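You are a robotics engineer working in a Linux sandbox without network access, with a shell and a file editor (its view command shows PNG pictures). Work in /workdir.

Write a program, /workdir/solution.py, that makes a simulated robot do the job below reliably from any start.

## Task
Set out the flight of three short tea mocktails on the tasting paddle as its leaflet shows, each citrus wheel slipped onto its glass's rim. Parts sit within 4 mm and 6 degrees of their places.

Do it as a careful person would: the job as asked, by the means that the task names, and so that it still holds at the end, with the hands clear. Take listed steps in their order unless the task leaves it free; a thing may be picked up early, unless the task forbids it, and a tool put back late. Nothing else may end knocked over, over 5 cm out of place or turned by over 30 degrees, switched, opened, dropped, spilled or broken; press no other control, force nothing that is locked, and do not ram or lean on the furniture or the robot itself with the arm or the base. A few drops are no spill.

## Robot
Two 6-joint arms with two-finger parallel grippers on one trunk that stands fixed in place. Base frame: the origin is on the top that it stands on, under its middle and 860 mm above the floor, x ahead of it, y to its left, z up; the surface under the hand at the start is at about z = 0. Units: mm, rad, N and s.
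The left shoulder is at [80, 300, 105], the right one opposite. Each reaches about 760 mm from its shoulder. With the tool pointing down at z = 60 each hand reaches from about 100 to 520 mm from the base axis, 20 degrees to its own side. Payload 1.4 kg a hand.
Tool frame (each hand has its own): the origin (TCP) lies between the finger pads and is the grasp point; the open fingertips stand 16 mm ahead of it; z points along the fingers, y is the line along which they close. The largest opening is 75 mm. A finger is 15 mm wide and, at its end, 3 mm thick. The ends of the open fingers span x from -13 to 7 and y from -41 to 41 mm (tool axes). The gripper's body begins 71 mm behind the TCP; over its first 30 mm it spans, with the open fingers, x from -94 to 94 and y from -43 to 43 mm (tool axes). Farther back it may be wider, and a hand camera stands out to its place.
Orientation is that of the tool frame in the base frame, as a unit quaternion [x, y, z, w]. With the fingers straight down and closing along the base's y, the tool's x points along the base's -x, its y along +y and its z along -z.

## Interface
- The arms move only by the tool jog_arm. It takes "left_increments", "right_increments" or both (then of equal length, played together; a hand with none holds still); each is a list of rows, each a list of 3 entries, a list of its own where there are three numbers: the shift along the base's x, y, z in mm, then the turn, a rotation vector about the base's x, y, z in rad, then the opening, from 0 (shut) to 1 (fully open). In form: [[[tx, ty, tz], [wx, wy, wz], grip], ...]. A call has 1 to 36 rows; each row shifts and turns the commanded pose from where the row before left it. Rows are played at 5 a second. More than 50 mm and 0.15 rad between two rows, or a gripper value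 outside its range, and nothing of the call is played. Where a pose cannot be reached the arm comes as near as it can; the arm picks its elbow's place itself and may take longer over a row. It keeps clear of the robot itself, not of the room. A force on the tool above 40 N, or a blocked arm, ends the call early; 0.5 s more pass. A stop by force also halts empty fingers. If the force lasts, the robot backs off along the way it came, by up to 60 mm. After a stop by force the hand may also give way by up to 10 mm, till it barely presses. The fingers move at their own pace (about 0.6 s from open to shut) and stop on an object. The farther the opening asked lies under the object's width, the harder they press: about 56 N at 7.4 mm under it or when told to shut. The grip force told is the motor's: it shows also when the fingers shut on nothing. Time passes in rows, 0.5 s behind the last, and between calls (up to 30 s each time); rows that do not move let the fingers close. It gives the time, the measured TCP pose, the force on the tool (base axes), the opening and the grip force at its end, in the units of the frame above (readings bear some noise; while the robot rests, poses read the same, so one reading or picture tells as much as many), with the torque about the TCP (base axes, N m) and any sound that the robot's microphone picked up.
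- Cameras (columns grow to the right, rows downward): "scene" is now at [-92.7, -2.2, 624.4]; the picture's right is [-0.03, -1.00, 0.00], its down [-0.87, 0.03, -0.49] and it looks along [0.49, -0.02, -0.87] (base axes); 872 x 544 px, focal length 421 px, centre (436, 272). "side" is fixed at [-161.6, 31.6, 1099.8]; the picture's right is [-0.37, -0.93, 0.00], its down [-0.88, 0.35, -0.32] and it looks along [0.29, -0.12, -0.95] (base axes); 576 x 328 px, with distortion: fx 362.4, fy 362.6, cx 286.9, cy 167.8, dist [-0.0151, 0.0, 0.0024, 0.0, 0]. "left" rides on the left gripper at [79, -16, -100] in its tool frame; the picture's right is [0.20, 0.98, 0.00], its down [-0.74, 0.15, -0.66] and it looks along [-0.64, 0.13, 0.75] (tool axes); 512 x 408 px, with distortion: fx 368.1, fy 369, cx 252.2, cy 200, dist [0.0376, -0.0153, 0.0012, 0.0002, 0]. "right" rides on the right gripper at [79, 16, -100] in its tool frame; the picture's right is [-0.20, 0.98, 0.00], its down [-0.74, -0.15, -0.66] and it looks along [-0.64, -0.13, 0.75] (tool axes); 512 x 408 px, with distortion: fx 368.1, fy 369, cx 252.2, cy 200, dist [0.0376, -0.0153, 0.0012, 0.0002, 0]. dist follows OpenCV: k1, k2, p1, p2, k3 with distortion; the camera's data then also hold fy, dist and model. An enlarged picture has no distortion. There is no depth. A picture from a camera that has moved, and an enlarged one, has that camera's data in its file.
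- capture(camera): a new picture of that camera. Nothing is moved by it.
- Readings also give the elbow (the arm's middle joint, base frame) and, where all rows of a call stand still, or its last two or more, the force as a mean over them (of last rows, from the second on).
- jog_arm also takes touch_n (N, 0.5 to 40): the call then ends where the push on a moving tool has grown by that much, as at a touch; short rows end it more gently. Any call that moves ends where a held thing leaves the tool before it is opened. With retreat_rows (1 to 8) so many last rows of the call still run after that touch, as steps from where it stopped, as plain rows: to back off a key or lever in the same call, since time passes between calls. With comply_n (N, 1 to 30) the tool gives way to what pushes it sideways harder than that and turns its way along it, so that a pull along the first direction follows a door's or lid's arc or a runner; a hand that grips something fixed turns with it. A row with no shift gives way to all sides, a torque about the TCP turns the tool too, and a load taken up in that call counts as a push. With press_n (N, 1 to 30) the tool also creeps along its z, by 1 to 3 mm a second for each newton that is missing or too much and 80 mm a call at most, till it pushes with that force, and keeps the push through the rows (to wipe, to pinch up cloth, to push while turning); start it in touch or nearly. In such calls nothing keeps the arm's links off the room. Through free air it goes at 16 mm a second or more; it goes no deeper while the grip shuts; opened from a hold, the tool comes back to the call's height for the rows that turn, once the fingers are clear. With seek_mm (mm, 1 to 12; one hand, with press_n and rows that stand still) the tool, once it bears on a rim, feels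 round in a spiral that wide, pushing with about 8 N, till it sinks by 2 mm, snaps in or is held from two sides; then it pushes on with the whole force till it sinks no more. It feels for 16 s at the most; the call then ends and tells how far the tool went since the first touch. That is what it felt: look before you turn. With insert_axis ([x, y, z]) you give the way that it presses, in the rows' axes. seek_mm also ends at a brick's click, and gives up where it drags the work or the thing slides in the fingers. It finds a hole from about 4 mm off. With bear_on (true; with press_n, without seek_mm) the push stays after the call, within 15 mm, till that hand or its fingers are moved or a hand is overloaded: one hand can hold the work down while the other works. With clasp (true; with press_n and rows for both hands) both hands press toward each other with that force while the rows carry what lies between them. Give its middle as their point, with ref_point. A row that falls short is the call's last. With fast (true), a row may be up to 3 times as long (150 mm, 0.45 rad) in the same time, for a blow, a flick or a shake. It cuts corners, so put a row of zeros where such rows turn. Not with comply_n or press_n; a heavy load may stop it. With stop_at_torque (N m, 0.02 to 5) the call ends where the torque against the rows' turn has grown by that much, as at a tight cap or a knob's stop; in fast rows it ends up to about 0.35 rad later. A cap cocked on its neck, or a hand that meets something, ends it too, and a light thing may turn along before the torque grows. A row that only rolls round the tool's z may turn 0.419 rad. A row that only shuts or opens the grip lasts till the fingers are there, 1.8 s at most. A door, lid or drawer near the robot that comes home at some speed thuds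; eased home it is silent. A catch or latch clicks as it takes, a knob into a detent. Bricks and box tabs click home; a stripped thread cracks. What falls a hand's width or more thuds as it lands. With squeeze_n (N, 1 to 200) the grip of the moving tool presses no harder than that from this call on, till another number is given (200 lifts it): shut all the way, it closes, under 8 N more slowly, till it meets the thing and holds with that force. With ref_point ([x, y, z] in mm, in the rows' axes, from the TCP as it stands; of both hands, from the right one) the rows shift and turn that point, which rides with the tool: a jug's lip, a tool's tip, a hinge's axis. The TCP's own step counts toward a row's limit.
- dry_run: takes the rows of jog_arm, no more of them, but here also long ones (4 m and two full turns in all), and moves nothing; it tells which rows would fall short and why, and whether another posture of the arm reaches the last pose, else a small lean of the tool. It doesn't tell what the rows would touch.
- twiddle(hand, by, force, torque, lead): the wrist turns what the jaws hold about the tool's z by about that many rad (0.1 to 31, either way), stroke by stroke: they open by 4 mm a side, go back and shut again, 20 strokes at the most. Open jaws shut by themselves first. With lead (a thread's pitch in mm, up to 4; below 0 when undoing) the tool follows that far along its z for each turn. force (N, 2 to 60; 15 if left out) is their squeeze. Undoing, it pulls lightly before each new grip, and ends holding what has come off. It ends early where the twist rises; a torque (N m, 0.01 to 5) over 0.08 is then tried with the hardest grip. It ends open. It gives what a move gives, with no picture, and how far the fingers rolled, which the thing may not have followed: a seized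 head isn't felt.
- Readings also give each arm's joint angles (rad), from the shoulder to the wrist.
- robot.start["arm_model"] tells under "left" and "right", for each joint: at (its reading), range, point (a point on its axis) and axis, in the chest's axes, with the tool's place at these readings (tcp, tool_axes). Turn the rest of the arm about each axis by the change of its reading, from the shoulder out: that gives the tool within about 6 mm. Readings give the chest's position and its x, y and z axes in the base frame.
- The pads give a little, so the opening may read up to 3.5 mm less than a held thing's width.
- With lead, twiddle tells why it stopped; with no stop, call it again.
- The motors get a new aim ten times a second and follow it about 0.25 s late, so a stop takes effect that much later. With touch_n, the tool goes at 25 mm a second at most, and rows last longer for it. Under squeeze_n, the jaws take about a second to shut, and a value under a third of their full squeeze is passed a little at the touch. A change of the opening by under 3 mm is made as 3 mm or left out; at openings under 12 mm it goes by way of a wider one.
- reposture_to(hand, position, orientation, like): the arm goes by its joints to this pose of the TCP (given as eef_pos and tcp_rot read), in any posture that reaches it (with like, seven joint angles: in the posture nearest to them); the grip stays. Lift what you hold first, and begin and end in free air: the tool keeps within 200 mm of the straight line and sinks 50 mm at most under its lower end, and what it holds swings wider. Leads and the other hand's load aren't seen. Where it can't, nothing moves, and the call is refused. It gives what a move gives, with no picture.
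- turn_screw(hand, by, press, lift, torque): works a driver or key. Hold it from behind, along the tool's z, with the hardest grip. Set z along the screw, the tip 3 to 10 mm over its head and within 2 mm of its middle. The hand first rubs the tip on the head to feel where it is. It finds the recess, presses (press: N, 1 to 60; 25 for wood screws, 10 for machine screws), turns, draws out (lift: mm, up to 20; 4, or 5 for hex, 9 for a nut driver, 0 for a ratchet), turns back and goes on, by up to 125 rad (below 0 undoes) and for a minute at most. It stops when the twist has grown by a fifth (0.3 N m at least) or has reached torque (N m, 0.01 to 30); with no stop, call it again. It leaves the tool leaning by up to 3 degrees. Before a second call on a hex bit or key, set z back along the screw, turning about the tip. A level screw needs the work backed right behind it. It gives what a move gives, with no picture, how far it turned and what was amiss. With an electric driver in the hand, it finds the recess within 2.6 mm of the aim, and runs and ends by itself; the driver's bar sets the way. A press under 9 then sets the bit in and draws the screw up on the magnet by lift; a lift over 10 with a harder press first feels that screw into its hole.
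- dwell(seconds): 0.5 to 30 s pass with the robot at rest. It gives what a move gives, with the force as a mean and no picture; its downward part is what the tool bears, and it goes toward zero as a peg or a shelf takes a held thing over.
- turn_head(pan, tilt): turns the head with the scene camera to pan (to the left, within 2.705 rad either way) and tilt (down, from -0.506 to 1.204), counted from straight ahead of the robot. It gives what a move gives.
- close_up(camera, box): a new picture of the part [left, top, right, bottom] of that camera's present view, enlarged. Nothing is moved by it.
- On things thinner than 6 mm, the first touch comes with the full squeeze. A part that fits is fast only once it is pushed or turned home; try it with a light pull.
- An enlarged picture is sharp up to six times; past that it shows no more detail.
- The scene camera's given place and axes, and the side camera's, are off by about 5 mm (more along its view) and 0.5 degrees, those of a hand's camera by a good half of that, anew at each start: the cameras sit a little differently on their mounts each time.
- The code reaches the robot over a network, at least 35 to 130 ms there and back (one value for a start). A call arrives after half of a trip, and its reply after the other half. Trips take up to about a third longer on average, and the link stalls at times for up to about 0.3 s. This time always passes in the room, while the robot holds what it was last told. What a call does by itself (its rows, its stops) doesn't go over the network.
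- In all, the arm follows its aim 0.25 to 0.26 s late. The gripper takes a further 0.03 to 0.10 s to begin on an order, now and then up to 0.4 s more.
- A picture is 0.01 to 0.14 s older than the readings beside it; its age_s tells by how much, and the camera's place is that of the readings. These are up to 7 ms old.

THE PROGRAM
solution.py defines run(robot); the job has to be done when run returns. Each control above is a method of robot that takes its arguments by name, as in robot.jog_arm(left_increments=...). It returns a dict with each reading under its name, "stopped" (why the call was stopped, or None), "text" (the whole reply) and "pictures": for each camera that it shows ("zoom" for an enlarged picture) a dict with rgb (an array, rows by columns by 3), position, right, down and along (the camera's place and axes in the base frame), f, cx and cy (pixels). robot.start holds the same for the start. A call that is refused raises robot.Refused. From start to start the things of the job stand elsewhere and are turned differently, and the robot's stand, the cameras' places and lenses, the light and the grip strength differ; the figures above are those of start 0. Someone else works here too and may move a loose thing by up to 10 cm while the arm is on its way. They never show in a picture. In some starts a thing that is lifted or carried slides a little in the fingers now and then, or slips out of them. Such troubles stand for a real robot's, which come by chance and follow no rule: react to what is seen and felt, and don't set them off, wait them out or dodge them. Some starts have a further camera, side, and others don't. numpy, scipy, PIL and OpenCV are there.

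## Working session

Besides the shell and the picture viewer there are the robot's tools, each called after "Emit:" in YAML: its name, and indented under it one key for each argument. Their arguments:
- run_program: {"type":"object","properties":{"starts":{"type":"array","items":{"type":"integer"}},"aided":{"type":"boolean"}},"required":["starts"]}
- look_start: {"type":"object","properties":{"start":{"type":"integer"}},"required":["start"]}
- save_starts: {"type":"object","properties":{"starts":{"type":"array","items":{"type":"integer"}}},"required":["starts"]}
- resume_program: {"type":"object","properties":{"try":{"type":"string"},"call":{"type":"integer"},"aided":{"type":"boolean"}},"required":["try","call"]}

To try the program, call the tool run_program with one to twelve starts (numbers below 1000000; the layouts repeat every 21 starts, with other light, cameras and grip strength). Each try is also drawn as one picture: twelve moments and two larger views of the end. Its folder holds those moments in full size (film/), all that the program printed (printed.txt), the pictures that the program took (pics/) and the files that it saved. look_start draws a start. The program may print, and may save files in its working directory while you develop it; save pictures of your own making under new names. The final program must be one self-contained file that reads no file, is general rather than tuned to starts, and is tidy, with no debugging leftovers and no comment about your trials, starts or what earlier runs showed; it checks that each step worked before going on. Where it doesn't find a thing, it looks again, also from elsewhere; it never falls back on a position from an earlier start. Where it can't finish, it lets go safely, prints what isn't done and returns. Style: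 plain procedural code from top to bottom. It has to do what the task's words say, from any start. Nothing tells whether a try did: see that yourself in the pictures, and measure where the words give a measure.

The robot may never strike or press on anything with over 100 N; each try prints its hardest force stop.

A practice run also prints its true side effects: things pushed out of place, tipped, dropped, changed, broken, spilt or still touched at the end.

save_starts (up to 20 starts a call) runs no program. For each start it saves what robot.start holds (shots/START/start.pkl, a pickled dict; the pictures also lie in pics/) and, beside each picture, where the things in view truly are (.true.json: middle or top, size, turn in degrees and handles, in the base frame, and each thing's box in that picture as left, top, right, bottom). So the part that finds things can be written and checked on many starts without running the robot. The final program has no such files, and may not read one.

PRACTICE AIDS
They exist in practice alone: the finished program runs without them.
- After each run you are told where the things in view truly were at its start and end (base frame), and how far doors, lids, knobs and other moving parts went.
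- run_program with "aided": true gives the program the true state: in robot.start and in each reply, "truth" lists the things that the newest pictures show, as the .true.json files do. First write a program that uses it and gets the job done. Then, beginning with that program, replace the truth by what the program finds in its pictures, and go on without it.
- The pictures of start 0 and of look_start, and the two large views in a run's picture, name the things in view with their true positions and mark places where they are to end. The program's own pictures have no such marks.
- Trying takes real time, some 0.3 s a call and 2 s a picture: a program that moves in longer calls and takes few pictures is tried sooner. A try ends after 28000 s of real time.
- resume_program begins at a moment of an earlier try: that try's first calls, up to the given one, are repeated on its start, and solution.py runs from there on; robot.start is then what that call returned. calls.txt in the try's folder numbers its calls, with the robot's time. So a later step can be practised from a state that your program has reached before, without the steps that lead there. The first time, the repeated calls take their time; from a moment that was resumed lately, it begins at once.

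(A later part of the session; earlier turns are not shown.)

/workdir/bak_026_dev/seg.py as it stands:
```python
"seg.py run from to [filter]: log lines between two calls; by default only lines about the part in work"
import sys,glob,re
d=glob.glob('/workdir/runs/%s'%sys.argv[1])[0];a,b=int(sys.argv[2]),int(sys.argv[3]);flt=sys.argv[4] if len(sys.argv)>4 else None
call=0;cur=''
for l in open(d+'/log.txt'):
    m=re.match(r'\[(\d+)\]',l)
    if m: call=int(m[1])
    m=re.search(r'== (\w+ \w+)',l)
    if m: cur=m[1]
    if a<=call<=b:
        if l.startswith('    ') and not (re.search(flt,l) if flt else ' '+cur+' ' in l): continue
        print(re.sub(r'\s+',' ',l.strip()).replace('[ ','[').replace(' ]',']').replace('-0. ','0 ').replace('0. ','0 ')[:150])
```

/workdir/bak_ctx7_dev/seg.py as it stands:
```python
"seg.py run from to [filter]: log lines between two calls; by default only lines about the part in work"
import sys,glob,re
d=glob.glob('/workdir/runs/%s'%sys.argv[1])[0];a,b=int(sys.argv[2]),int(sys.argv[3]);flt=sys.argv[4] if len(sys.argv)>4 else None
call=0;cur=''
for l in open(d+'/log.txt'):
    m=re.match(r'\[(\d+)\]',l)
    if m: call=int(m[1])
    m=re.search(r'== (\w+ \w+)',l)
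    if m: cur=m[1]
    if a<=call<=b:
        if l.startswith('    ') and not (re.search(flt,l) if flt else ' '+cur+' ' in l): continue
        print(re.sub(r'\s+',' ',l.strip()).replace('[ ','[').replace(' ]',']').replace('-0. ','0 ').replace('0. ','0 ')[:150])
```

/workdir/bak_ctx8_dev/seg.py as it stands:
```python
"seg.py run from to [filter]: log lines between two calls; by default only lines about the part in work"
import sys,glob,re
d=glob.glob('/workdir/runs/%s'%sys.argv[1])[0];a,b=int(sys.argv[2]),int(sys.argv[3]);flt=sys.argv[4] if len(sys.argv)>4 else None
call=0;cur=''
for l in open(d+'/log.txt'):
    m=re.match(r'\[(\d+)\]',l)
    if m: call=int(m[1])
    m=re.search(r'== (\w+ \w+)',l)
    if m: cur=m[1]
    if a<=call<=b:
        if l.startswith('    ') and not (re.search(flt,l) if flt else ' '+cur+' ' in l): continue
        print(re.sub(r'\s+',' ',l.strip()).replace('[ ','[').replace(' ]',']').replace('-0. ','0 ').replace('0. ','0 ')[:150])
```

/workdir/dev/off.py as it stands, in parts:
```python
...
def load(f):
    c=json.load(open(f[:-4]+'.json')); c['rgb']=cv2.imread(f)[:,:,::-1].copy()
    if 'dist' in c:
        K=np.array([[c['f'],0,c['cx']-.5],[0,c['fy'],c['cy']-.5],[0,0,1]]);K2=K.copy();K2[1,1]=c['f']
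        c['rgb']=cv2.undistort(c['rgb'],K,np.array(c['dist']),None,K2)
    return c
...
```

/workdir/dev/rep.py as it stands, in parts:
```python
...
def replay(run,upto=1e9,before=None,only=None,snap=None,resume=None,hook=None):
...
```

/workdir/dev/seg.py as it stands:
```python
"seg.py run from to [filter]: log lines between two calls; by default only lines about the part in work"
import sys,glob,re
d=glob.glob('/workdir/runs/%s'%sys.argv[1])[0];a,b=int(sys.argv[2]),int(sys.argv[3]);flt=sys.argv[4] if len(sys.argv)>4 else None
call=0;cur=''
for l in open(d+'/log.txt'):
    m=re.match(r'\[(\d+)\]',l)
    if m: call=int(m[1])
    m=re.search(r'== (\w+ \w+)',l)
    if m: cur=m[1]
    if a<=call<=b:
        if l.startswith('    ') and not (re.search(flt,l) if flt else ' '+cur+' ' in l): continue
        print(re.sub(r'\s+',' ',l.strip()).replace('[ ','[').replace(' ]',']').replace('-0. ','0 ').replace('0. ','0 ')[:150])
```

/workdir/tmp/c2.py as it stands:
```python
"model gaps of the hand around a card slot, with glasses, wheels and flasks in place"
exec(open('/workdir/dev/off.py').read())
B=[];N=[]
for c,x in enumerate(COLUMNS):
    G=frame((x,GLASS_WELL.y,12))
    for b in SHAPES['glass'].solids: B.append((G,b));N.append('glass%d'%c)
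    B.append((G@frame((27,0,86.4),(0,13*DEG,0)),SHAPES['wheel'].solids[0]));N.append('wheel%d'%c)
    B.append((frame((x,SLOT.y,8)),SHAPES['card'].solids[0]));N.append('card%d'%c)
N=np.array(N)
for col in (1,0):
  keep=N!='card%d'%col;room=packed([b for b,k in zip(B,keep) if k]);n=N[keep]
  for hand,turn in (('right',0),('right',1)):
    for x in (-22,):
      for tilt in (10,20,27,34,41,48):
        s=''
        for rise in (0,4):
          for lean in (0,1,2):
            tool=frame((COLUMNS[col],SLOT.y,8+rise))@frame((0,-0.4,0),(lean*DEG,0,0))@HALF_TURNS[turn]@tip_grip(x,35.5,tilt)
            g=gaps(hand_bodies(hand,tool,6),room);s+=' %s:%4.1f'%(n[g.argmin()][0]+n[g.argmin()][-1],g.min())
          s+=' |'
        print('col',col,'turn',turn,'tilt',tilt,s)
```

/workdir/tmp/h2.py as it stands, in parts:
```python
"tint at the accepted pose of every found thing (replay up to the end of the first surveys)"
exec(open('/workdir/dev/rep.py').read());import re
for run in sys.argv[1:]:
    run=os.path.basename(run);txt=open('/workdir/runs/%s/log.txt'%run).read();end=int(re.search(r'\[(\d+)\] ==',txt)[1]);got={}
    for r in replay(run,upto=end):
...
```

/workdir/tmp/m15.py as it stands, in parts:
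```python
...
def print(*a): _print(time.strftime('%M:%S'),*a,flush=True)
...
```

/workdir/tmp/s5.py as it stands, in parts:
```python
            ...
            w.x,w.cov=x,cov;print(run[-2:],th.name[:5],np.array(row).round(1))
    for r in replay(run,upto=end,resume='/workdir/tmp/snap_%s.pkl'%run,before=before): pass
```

```bash
cd /workdir; cat > tmp/c3.py <<'E'
import sys,glob,pickle,re,numpy as np
from collections import defaultdict
D=defaultdict(list)
for d in sorted(glob.glob('/workdir/runs/02[2-8]_*'))+glob.glob('/workdir/runs/01[5-8]_*'):
    try: L=pickle.load(open(d+'/log.pkl','rb'));txt=open(d+'/log.txt').read()
    except Exception: continue
    TT=[r['truth'] for n,k,r in L if len(r.get('truth',[]))>12]
    if not TT: continue
    p=[t for t in TT[-1] if 'paddle' in t['name']][0];an=np.radians(p['yaw']);R=np.array([[np.cos(an),-np.sin(an),0],[np.sin(an),np.cos(an),0],[0,0,1]])
    f=lambda c:(np.array(c)-p['centre'])@R+(30,0,9)
    for a,col in re.findall(r'\[(\d+)\]\s+release (\w+) card',txt):
        a=int(a);A=[t for i in range(a+10,min(a+22,len(L))) for t in L[i][2].get('truth',[]) if t['name']==col+' name card']
        if A and abs(f(A[-1]['centre'])[1]+64)<5 and A[-1]['tilt']>=3:
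            t=A[-1];D[col].append('L%d:%d(%+.1f,%s)'%(int(d.split('start')[1])%21,t['tilt'],f(t['centre'])[1]+63.9,t['foot_top_z'][0]))
for c,v in D.items(): print(c,' '.join(v))
E
python3 tmp/c3.py; python3 dev/seg.py 028_start56 1045 1085 'card' | cut -c1-125 | tail -12
```

```text
red L0:3(-0.7,8.0) L5:4(-3.0,8.0) L6:6(-1.7,8.0) L8:5(-0.4,8.0) L14:7(-2.3,8.0) L14:6(-2.1,8.0) L14:4(-2.3,8.0) L5:3(-2.0,8.0) L14:7(-2.3,8.0) L14:6(-2.3,8.0)
yellow L0:6(-1.2,8.0) L2:4(-2.1,8.0) L3:3(-1.1,8.0) L5:4(-1.6,8.0) L6:4(-1.0,8.0) L7:4(-1.2,8.0) L8:4(-0.6,8.0) L9:4(-1.4,8.0) L13:3(-1.7,8.0) L14:6(-1.6,8.0) L12:5(-1.0,8.0) L14:4(-1.6,8.0) L3:4(-1.2,8.0) L7:3(-1.4,8.0) L11:5(-1.6,8.0) L14:5(-1.6,8.0)
green L3:7(-2.1,8.0) L4:4(-1.3,8.0) L5:4(-1.5,8.0) L6:7(-2.2,8.0) L7:3(-1.3,8.0) L9:4(-0.1,8.0) L19:3(-1.9,8.0) L19:5(-1.9,8.0) L10:4(-1.1,8.0) L12:5(+1.5,8.0) L4:4(-1.3,8.0)
[1078] glide -0.3 0.6 in 9
r red card 0.32/44 [0.1 1.6 0 3.9 -0.2 -2.4] err [-6.6 5.8 0.] tilt 6/4.8
s red card 0.55/14 [0.4 0 -0.7 0.1 0.8 -0.] err [-6.5 6.5 -0.7] tilt 6/5.0
[1080] WIDE red card True 0.32 0.55 0.31 0.76 0.88 0.42 [-1.3 -3.7 2.3 -6.7 2.4 0.2] err [-5.1 5.8 1.6] tilt 6/3.4
[1080] sits red card True [-0.8 -2.3 1.7 -1.7 3. -2.1]
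[1080] == yellow card 1 right 16.6 tilt 10 t None
[1082] travel right [427.4 -99.6 146.4] miss [-2.9 0.1 1.9]
s green card 0.55/65 [0 0 0 0 0 -0.1] err [-7.3 4. -0.] tilt 0/0.0
r yellow card 0.39/65 [0 1.6 0.2 0 0 3.1] err [-6.2 5.2 -0.] tilt 0/0.0
s yellow card 0.38/65 [0.1 0 0 0 0 -0.1] err [-6.2 5.1 -0.] tilt 0/0.0
[1085] travel right [445.3 -90.8 101.4] miss [1.6 1.3 0.7]
r yellow card 0.32/62 [1. 1.5 0.5 0.3 -0.1 -0.4] err [-6.2 5.1 -0.] tilt 0/0.0
```

```bash
cd /workdir; export OMP_NUM_THREADS=1 OPENBLAS_NUM_THREADS=1
cat > tmp/mksnapc.py <<'E'
"snapshots before the first card"
exec(open('/workdir/dev/rep.py').read());import re
for run in sys.argv[1:]:
    c=[int(m[1]) for l in open('/workdir/runs/%s/log.txt'%run) if (m:=re.match(r'\[(\d+)\] == \w+ card',l))][0]+1
    old='/workdir/tmp/snap_%s.pkl'%run
    for r in replay(run,snap=(c,'/workdir/tmp/snapc_%s.pkl'%run),resume=old if os.path.exists(old) else None): pass
E
(python3 tmp/mksnapc.py 028_start55 028_start56 028_start52 026_start33 026_start35 028_start61 &  python3 tmp/mksnapc.py 028_start54 028_start53 028_start67 026_start40 027_start45 027_start49 028_start63; wait) 2>&1 | tail; ls tmp/snapc_* | wc -l
```

```text
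13
```

```bash
cd /workdir && wc dev/p[0-9]_*.py && cat dev/p7_job.py dev/p8_run.py
```

```text
  121   581  4296 dev/p1_base.py
  221  1617 12309 dev/p2_shapes.py
  207  1228  9944 dev/p3_est.py
  227  1492 11983 dev/p4_see.py
  219  1374 10606 dev/p5_move.py
  189  1203 10069 dev/p6_find.py
  150  1027  7805 dev/p7_job.py
  325  1827 15713 dev/p8_run.py
 1659 10349 82725 total
# ---------------------------------------------------------------- grasps

def tip_grip(x, z, tilt):
    """A grip with the middle of the fingertips at this point of a flat thing."""
    return frame((x, 0, z)) @ hand_turn(0, tilt * DEG) @ frame((0, 0, -15))


def rind_grip(lean, tilt):
    """A grip across a wheel: on its thin faces the fingers would come down with full force and dent it."""
    return frame(turn=(0, lean * DEG, 0)) @ hand_turn(90 * DEG, tilt * DEG) @ frame((3, 0, -1))


def tilted(tilts, leans):
    return [turn @ frame(turn=(0, -tilt * DEG, 0)) @ frame(turn=(lean * DEG, 0, 0))
            for lean in leans for turn in ANY_TURN for tilt in tilts]


ANY_TURN = [frame(turn=heading * DEG * UP) for heading in range(0, 360, 15)]
HALF_TURNS = [np.eye(4), frame(turn=np.pi * UP)]
TILTS = (-15, 0, 10, 20, 27, 34, 41, 48)
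WHEEL_DROP = 6.0

# For each kind of part: the tool's poses on it; the turns that leave it the same; the poses, with their
# costs, in which it may be let go at its place; its width and the fingers' openings before the grasp and
# after it; the squeeze; how far it is lifted from its stand and lowered into its place; its axis that counts;
# by how many degrees it may turn as it is let go; and from which slant on it is set again.
HANDLING = {
    "flask": Record(grips=[frame(44 * UP) @ hand_turn(0, tilt * DEG) for tilt in TILTS + (-42, -50, -75, 58, 85)],
                    turns=ANY_TURN, settings=[(turn, 0) for turn in ANY_TURN],
                    width=38, before=58, after=52, squeeze=30, lift=14, entry=10, axis=2, wobble=(3, 3, 0), slant=5.7),
    "glass": Record(grips=[frame(86 * UP) @ hand_turn(0, tilt * DEG) for tilt in TILTS],
                    turns=ANY_TURN, settings=[(turn, 0) for turn in ANY_TURN],
                    width=58, before=75, after=72, squeeze=20, lift=12, entry=6, axis=2, wobble=(3, 3, 0), slant=5.7),
    "ball": Record(grips=[hand_turn(0, 0) @ frame((1, 0, -8))], turns=tilted((10, -5, 25, 40, -20, -35), (0, -12, 12)),
                   settings=[(frame(rise * UP) @ turn, 0.5 * rise) for turn in tilted((-10, 5, 15, 22, 30, 40), [0])
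                             for rise in (0, 4, 8)],
                   width=30, before=44, after=35, squeeze=12, lift=15, entry=25, axis=None, wobble=0, slant=None),
    "wheel": Record(grips=[rind_grip(lean, tilt) for lean in (0, -13, 13, -26, 26) for tilt in TILTS[:6]],
                    turns=HALF_TURNS,
                    settings=[(frame((-0.6, 0, -WHEEL_DROP), (0, lean * DEG, 0)) @ frame(WHEEL_DROP * UP) @ turn, abs(lean))
                              for turn in HALF_TURNS for lean in (0, -2.5, 2.5)],
                    width=40, before=58, after=54, squeeze=7, lift=30, entry=28 - WHEEL_DROP, axis=1, wobble=(1, 3, 3), slant=5.2),
    "card": Record(grips=[turn @ tip_grip(x, 35.5, tilt) for turn in HALF_TURNS for x in (-22, -19, -10) for tilt in TILTS[2:7]],
                   turns=[np.eye(4)],
                   settings=[(frame((0, -0.4, 0), (lean * DEG, 0, 0)) @ turn, 0.5 * lean ** 2 + 40 * flipped)
                             for flipped, turn in enumerate(HALF_TURNS) for lean in (0, 1, 2, 3)],
                   width=2, before=20, after=6, squeeze=15, lift=18, entry=10, axis=1, wobble=(4, 2, 2), slant=3.8),
}
STAND_OFF = 45.0
HOVER = 16.0
CLEARING = drum([(55, 2), (55, 30)])


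def backed(tool, distance):
    return tool @ frame((0, 0, -distance))


def way_up(pose):
    """The way in which a thing with this pose leaves its place: along its own axis, unless it lies on its side."""
    return pose[:3, 2] if pose[2, 2] > 0.9 else UP


def chain_cost(model, stages, limit):
    """The summed cost of some poses, each with its opening and load; given up once it passes limit."""
    postures, total = [], 0.0
    for tool, _, _ in stages:
        postures.append(joints_for(model, tool))
        if joint_room(postures[-1]) < model.margins.room:
            return np.inf
    for joints, (_, width, load) in zip(postures, stages):
        total += pose_cost(model, joints, width, load)
        if total >= limit:
            return np.inf
    return total


def best_taking(model, thing, source, grip):
    """The cheapest turn of a grip about a thing at source."""
    how, best = HANDLING[thing.kind], Record(cost=np.inf)
    for turn in how.turns:
        tool = source @ turn @ grip
        stages = [(tool, how.before, ()), (backed(tool, STAND_OFF / 2), how.before, ()),
                  (backed(tool, STAND_OFF), how.before, ()), (frame(how.lift * way_up(source)) @ tool, how.width, ())]
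        cost = chain_cost(model, stages, best.cost)
        if cost < best.cost:
            best = Record(cost=cost, hand=model.hand, turn=turn, grip=grip)
    return best


def best_setting(model, thing, target, grip):
    """The cheapest way to let go of a thing at target, with the tool at grip on it."""
    how, best = HANDLING[thing.kind], Record(cost=np.inf)
    load = [(inv(grip), body) for body in thing.shape.solids]
    for setting, extra in how.settings:
        tool = target @ setting @ grip
        stages = [(tool, how.after, ()), (backed(tool, 15), how.after, ()), (backed(tool, 30), how.after, ()),
                  (frame((how.entry + HOVER) * way_up(target)) @ tool, how.width, load)]
        cost = extra + chain_cost(model, stages, best.cost - extra)
        if cost < best.cost:
            best = Record(cost=cost, setting=setting)
    return best


def best_carry(world, thing, source, target, margins):
    """The hand and the grip that suit both the taking at source and the letting go at target."""
    best = Record(cost=np.inf)
    for hand in SIDE:
        model = surroundings(world, hand, thing, margins)
        for grip in HANDLING[thing.kind].grips:
            taking = best_taking(model, thing, source, grip)
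            if taking.cost < best.cost:
                taking.cost += best_setting(model, thing, target, grip).cost
                best = taking if taking.cost < best.cost else best
    return best


def place_of(world, kind, column):
    """What a part goes on, the part's pose on that, and how far over this pose it is let go."""
    if kind == "ball":
        return Record(on=world.done["glass", column], pose=frame(27 * UP), drop=51.0)
    if kind == "wheel":
        return Record(on=world.done["glass", column], pose=frame((27, 0, 86.4), (0, 13 * DEG, 0)), drop=WHEEL_DROP)
    hollow = {"flask": FLASK_WELL, "glass": GLASS_WELL, "card": SLOT}[kind]
    return Record(on="paddle", pose=frame((COLUMNS[column], hollow.y, hollow.floor)), drop=0.0)


def target_of(world, place):
    return pose_of(world, place.on) @ place.pose @ frame(place.drop * UP)


def stopover(world, thing, place, margins):
    """A free place, on the table or on a stand, by way of which a thing can get where no single carry reaches.

    Gives that place and the plan for the carry to it, or None.
    """
    if thing.shape.stand:
        poses = [world.things[name].home.pose for (kind, _), name in world.done.items() if kind == thing.kind]
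    else:
        room, spots = surroundings(world, "left", thing).room, world.random.uniform((120, -250), (400, 250), (40, 2))
        rests = FLASK_ON_SIDE if lean_of(pose_of(world, thing.name)) > 1 and thing.kind == "flask" else [frame(thing.shape.height * UP)]
        poses = [frame((x, y, 0)) @ rest for x, y in spots if gaps([(frame((x, y, 0)), CLEARING)], room).min() > 0
                 for rest in world.random.permutation(rests)[:4]]
    for pose in poses:
        if best_carry(world, thing, pose, target_of(world, place), margins).cost < np.inf:
            plan = best_carry(world, thing, pose_of(world, thing.name), pose, margins)
            if plan.cost < np.inf:
                return Record(on=None, pose=pose, drop=0.0), plan
    return None


# ---------------------------------------------------------------- taking and setting down

FINGERTIP = (0, 0, 15)
MOST_SLANT = 5.7


def differ(pose, other, shift, turn):
    """Whether two poses are more than so many mm or degrees apart."""
    change = inv(pose) @ other
    return norm(change[:3, 3]) > shift or norm(turn_of(change)) > turn * DEG


def shift_hand(world, hand, way, distance, **options):
    glide(world, hand, frame(distance * way) @ pose_of(world, hand), FINGERTIP, way, 5.0, **options)


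def look_in_hand(world, thing):
    """Takes a close look at how a thing sits in the fingers; a wheel can also have rolled between them."""
    allow_slip(world, thing, turn=(4 if thing.kind == "wheel" else 0.6, 2.5, 0.8))
    return look(world, [thing.parent], [thing], 15)[0]


def still_held(world, thing):
    """Whether a thing is in the fingers: by their opening, or by sight where it is too thin for that."""
    hand, width = thing.parent, HANDLING[thing.kind].width
    jog(world, hand, [], 4)
    seen = look_in_hand(world, thing)
    if width > 4:
        return world.arms[hand].width > 0.8 * width
    seen = seen or look(world, ["scene"], [thing], 30)[0]
    return seen and (thing.shape.solids[0].planes @ np.r_[carried(grip_on(world, thing), FINGERTIP), 1]).max() < 3


def check_neighbours(world, hand, thing):
    """Makes sure that a thing, and all that stands near it on the table, is still where it was."""
    middle = pose_of(world, thing.name)[:3, 3]
    near = [other for other in known_things(world) if other.parent is None and other is not thing
            and norm(pose_of(world, other.name)[:3, 3] - middle) < 170 + other.shape.solids[0].radius
            and all(norm(pose_of(world, other.name)[:3, 3] - place) > 12 for place in other.refuted)]
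    for other, seen in zip(near + [thing], look(world, [hand, "scene"], near + [thing], 140)):
        if seen is False:
            raise lose(world, other, "is not where it was")


def take(world, thing, plan):
    how, hand, source = HANDLING[thing.kind], plan.hand, pose_of(world, thing.name)

    def grasp(distance):
        return backed(pose_of(world, thing.name) @ plan.turn @ plan.grip, distance)

    def check_unmoved():
        if differ(source, pose_of(world, thing.name), 8, 8):
            raise Trouble(f"the {thing.name} has been shifted")

    park(world, OTHER[hand])
    open_to(world, hand, how.before)
    model = arm_model(world, hand)
    travel(world, hand, raised(model, joints_for(model, grasp(STAND_OFF)), 145, 15))
    loosen(world, thing.name, spread((3, 3, 0), (0, 0, 2)), level_axes(source))
    check_neighbours(world, hand, thing)
    check_unmoved()
    travel(world, hand, joints_for(arm_model(world, hand), grasp(STAND_OFF)))
    for distance, tolerance in ((20, 1.2), (0, None)):
        if look(world, [hand], [thing], 30)[0] is False:
            raise shun(world, hand, lose(world, thing, "is not where it was"))
        check_unmoved()
        if glide(world, hand, grasp(distance), FINGERTIP, grasp(0)[:3, 2], 5.0, tolerance, turning=distance > 0)[0] > 4:
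            raise shun(world, hand, f"the fingers were held up on their way to the {thing.name}")
    shut(world, hand, how.squeeze)
    if not -4 < world.arms[hand].width - how.width < 3:
        open_to(world, hand, how.before)
        raise lose(world, thing, "was not gripped")
    if thing.parent is None:
        thing.home = Record(on=None, pose=pose_of(world, thing.name), drop=0.0)
    world.fixtures += [(pose_of(world, thing.name), body) for body in thing.stand]
    thing.stand = []
    put(world, thing, hand, inv(plan.grip), spread(0.1, (0.1, 2.5 if thing.kind == "wheel" else 0.1, 0.1)))
    shift_hand(world, hand, way_up(source), how.lift)
    if not still_held(world, thing):
        shift_hand(world, hand, -way_up(source), how.lift, give=4.5)
        open_to(world, hand, how.before)
        raise lose(world, thing, "did not come up with the fingers")


def marks_of(world, place):
    return [world.things[name] for name in dict.fromkeys(("paddle", place.on)) if name and place.on]


def set_down(world, thing, place):
    """Lines a held thing up over a place by sight, lowers it and lets it go."""
    how, hand, marks, planned = HANDLING[thing.kind], thing.parent, marks_of(world, place), grip_on(world, thing)
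    plan = best_setting(surroundings(world, hand), thing, target_of(world, place), planned)
    if plan.cost == np.inf:
        if place.on:
            set_down(world, thing, thing.home)
        raise Trouble(f"the {thing.name} could not be set down as it was held")

    def above(rise):
        return frame(rise * way_up(target_of(world, place))) @ target_of(world, place) @ plan.setting @ grip_on(world, thing)

    def offset():
        return (inv(target_of(world, place)) @ pose_of(world, thing.name))[:3, 3] - plan.setting[:3, 3]

    def lower(rise, **options):
        glide(world, hand, above(rise), inv(grip_on(world, thing))[:3, 3], -way_up(target_of(world, place)), 2.0, **options)

    park(world, OTHER[hand])
    travel(world, hand, joints_for(arm_model(world, hand), above(how.entry + HOVER)))
    look_in_hand(world, thing)
    for attempt in range(6):
        verdicts = look(world, [hand, "scene"], marks + [thing], 70)
        if marks and verdicts[0] is False:
            raise lose(world, marks[0], "is not where it was")
        if differ(planned, grip_on(world, thing), 7, 8) or verdicts[-1] is False and not still_held(world, thing):
            raise Trouble(f"the {thing.name} has slid in the fingers")
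        askew = differ(above(offset()[2]), pose_of(world, hand), np.inf, 2)
        if attempt and norm(offset()[:2]) < 0.8 + 0.1 * attempt:
            break
        lower(how.entry + 5, tolerance=0.6, turning=askew or not attempt)
    lower(0, give=4.5)
    allow_slip(world, thing)
    look(world, [hand, "scene"], marks + [thing], 70)
    if place.on and (offset()[2] > 3 + place.drop / 3 or norm(offset()[:2]) > 4):
        raise shun(world, hand, f"the {thing.name} did not go in")
    open_to(world, hand, how.after)
    put(world, thing, place.on, place.pose @ frame(turn=turn_of(plan.setting)), spread(1.5, how.wobble))
    thing.lost = place.on is None
    shift_hand(world, hand, -pose_of(world, hand)[:3, 2], 30)


def sits_right(world, thing, place, cameras, slant=MOST_SLANT):
    """Whether a thing that was let go sits on its place; where it isn't seen there, the table is searched for it."""
    things, axis = marks_of(world, place) + [thing], HANDLING[thing.kind].axis
    if not look(world, cameras, things, 70)[-1]:
        for hand in SIDE:
            park(world, hand)
        if not look(world, ["scene"], things, 40)[-1]:
            thing.parent, thing.lost = None, True
            survey(world)
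            if thing.lost:
                print(f"The {thing.name} cannot be made out on its place, nor anywhere else.")
                put(world, thing, place.on, place.pose, spread(1.5, 3))
    off = inv(pose_of(world, place.on) @ place.pose) @ pose_of(world, thing.name)
    if axis is None:
        return norm(off[:3, 3]) < 15
    return max(norm(off[:2, 3]), off[2, 3]) < 3.8 and abs(off[axis, axis]) > np.cos(slant * DEG)


def let_go(world, thing):
    """Lowers what may still hang in the fingers till it stands, and opens them."""
    hand, thing.parent, thing.lost, thing.dropped = thing.parent, None, True, True
    if world.arms[hand].width > 0.4:
        with suppress(Trouble):
            shift_hand(world, hand, -UP, 200, give=5.0)
    open_to(world, hand, HANDLING[thing.kind].before)


def withdraw(world, hand):
    """Gets a hand out of touch after a trouble: upward with what it still holds, else back along its fingers."""
    for thing in held_by(world, hand):
        if not still_held(world, thing):
            print(f"The {thing.name} has slipped out of the fingers.")
            let_go(world, thing)
    if pose_of(world, hand)[2, 3] < 140:
        shift_hand(world, hand, UP if held_by(world, hand) else -pose_of(world, hand)[:3, 2], 30)


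# ---------------------------------------------------------------- the job

# The leaflet's steps; the colours run from the paddle's far end to its handle.
STEPS = [("flask", ("red", "yellow", "green")), ("glass", (None,) * 3), ("ball", ("white",) * 3),
         ("wheel", ("orange", "lemon", "lime")), ("card", ("red", "yellow", "green"))]


def viewpoint(world, hand, target, swing):
    """Joint readings for a look at a target from above, with the arm swung about this far aside from it."""
    model, foot = surroundings(world, hand), FEET[hand][:3, 3]
    for attempt in range(400):
        aside, reach, height, tilt = (swing, 300, 165, 10 * DEG) + world.random.normal(0, (0.2, 40, 20, 0.15)) * attempt / 100
        out = np.arctan2(*(target - foot)[1::-1]) - SIDE[hand] * aside
        place = foot + (reach * np.cos(out), reach * np.sin(out), max(height, 145))
        joints = joints_for(model, frame(place) @ hand_turn(np.arctan2(*(target - place)[1::-1]), tilt))
        if joint_room(joints) > 0.04 and arm_gaps(model, joints, FULL_OPENING).min() > 28:
            return joints
    raise Trouble(f"no room for the {hand} hand to look from")


def calibrate(world, hand):
    """Learns an arm's errors by looking at the paddle from several sides."""
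    paddle, seen = world.things["paddle"], 0
    park(world, OTHER[hand])
    for swing in (0, 0.3, -0.75):
        travel(world, hand, viewpoint(world, hand, pose_of(world, "paddle")[:3, 3], swing))
        picture = take_picture(world, hand)
        observe_fingers(world, picture)
        if look(world, ["scene"], [paddle], 100)[0] is False:
            raise lose(world, paddle, "is not where it was")
        seen += bool(verdict(world, [picture], paddle))
    if seen < 2:
        raise Trouble(f"the {hand} hand's camera did not make out the paddle")
    world.arms[hand].known = True


def get_bearings(world):
    """Looks for whatever is newly lost, and gets to know the arms once the paddle is found."""
    newly_lost = any(not thing.sought for thing in lost_things(world))
    unseen = survey(world) if newly_lost else None
    for hand in SIDE:
        if not (world.arms[hand].known or world.things["paddle"].lost):
            calibrate(world, hand)
    if newly_lost:
        search(world, unseen)


def open_columns(world, kind):
    """The columns that lack a part of this kind and are ready for it."""
    return [column for column in range(3) if (kind, column) not in world.done
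            and (kind not in ("ball", "wheel") or ("glass", column) in world.done)]


def candidates(world, kind, colours):
    """The parts at hand for each open column; one that is held or sits badly comes before all others."""
    waiting = [thing for thing in known_things(world) if thing.kind == kind and thing.name not in world.done.values()]
    begun = {thing.column: [thing] for thing in waiting if thing.parent and thing.column in open_columns(world, kind)}
    return begun or {column: [thing for thing in waiting if thing.colour == colours[column]]
                     for column in open_columns(world, kind) if any(thing.colour == colours[column] for thing in waiting)}


def next_carry(world, kind, choices):
    """The part to go on with, its column, the place to bring it to, and how to take it."""
    middle = np.mean([pose_of(world, thing.name)[:3, 3] for things in choices.values() for thing in things], 0)
    places = {column: place_of(world, kind, column) for column in choices}
    columns = sorted(places, key=lambda column: -norm(target_of(world, places[column])[:3, 3] - middle))
    for margins in (AMPLE, SCANT):
        for column in columns:
            things, target = choices[column], target_of(world, places[column])
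            if things[0].parent in SIDE:
                return things[0], column, places[column], None
            plans = [best_carry(world, thing, pose_of(world, thing.name), target, margins) for thing in things]
            best = np.argmin([plan.cost for plan in plans])
            if plans[best].cost < np.inf:
                return things[best], column, places[column], plans[best]
        column = world.random.choice(columns)
        thing = world.random.choice(choices[column])
        detour = stopover(world, thing, places[column], margins)
        if detour:
            return thing, column, *detour
    raise Trouble(f"no way is found to bring the {thing.name} to its place")


def bring(world, kind, choices, attempt):
    """Carries one part to its place, or to a stopover, and checks how it sits there."""
    thing, thing.column, place, plan = next_carry(world, kind, choices)
    if plan:
        take(world, thing, plan)
    hand, thing.place = thing.parent, place
    set_down(world, thing, place)
    if place.on and sits_right(world, thing, place, [hand, "scene"], HANDLING[kind].slant if attempt < 6 else MOST_SLANT):
        world.done[kind, thing.column] = thing.name
        if kind in ("flask", "glass"):
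            put(world, thing, place.on, place.pose, spread((0.4, 0.4, 0.1), 0.1))
    elif place.on:
        print(f"The {thing.name} does not sit right; setting it again.")


def set_out(world, kind, colours):
    """One step of the leaflet: brings the three parts of a kind to their places, trying again after any trouble."""
    searches, troubles = 0, []
    for attempt in range(20):
        if not open_columns(world, kind) or searches == 3 or len(troubles) - len(set(troubles)) == 5:
            break
        try:
            get_bearings(world)
            choices = candidates(world, kind, colours)
            if choices and not world.things["paddle"].lost:
                bring(world, kind, choices, attempt)
            else:
                searches += 1
                print("Not found: " + ", ".join(thing.name for thing in lost_things(world)) + ".")
                for thing in lost_things(world):
                    thing.sought = searches == 3
        except Trouble as trouble:
            print(f"Trying again: {trouble}.")
            troubles.append(str(trouble))
            for hand in SIDE:
                with suppress(Trouble):
                    withdraw(world, hand)
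    if open_columns(world, kind):
        clear_hands(world)


def inspect(world):
    """Looks at every part once more with the hands clear, and strikes off those that no longer sit right."""
    clear_hands(world)
    for key, name in list(world.done.items()):
        with suppress(Trouble):
            if not sits_right(world, world.things[name], world.things[name].place, ["scene"]):
                print(f"The {name} no longer sits right.")
                del world.done[key]


def clear_hands(world):
    """Puts back what is still held, else lowers it till it stands, and parks the arms."""
    for hand in SIDE:
        for thing in held_by(world, hand):
            with suppress(Trouble):
                set_down(world, thing, thing.home)
        for thing in held_by(world, hand):
            with suppress(Trouble):
                let_go(world, thing)
                withdraw(world, hand)
        with suppress(Trouble):
            park(world, hand)


def run(robot):
    world = new_world(robot)
    for steps in (STEPS[:3], STEPS, STEPS):
        if any(open_columns(world, kind) for kind, _ in steps):
            for kind, colours in steps:
                set_out(world, kind, colours)
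            inspect(world)
    clear_hands(world)
    missing = [f"{kind} {column + 1}" for kind, _ in STEPS for column in range(3) if (kind, column) not in world.done]
    print("Not done, counted from the paddle's far end: " + ", ".join(missing) if missing else "The flight is set out.")
```

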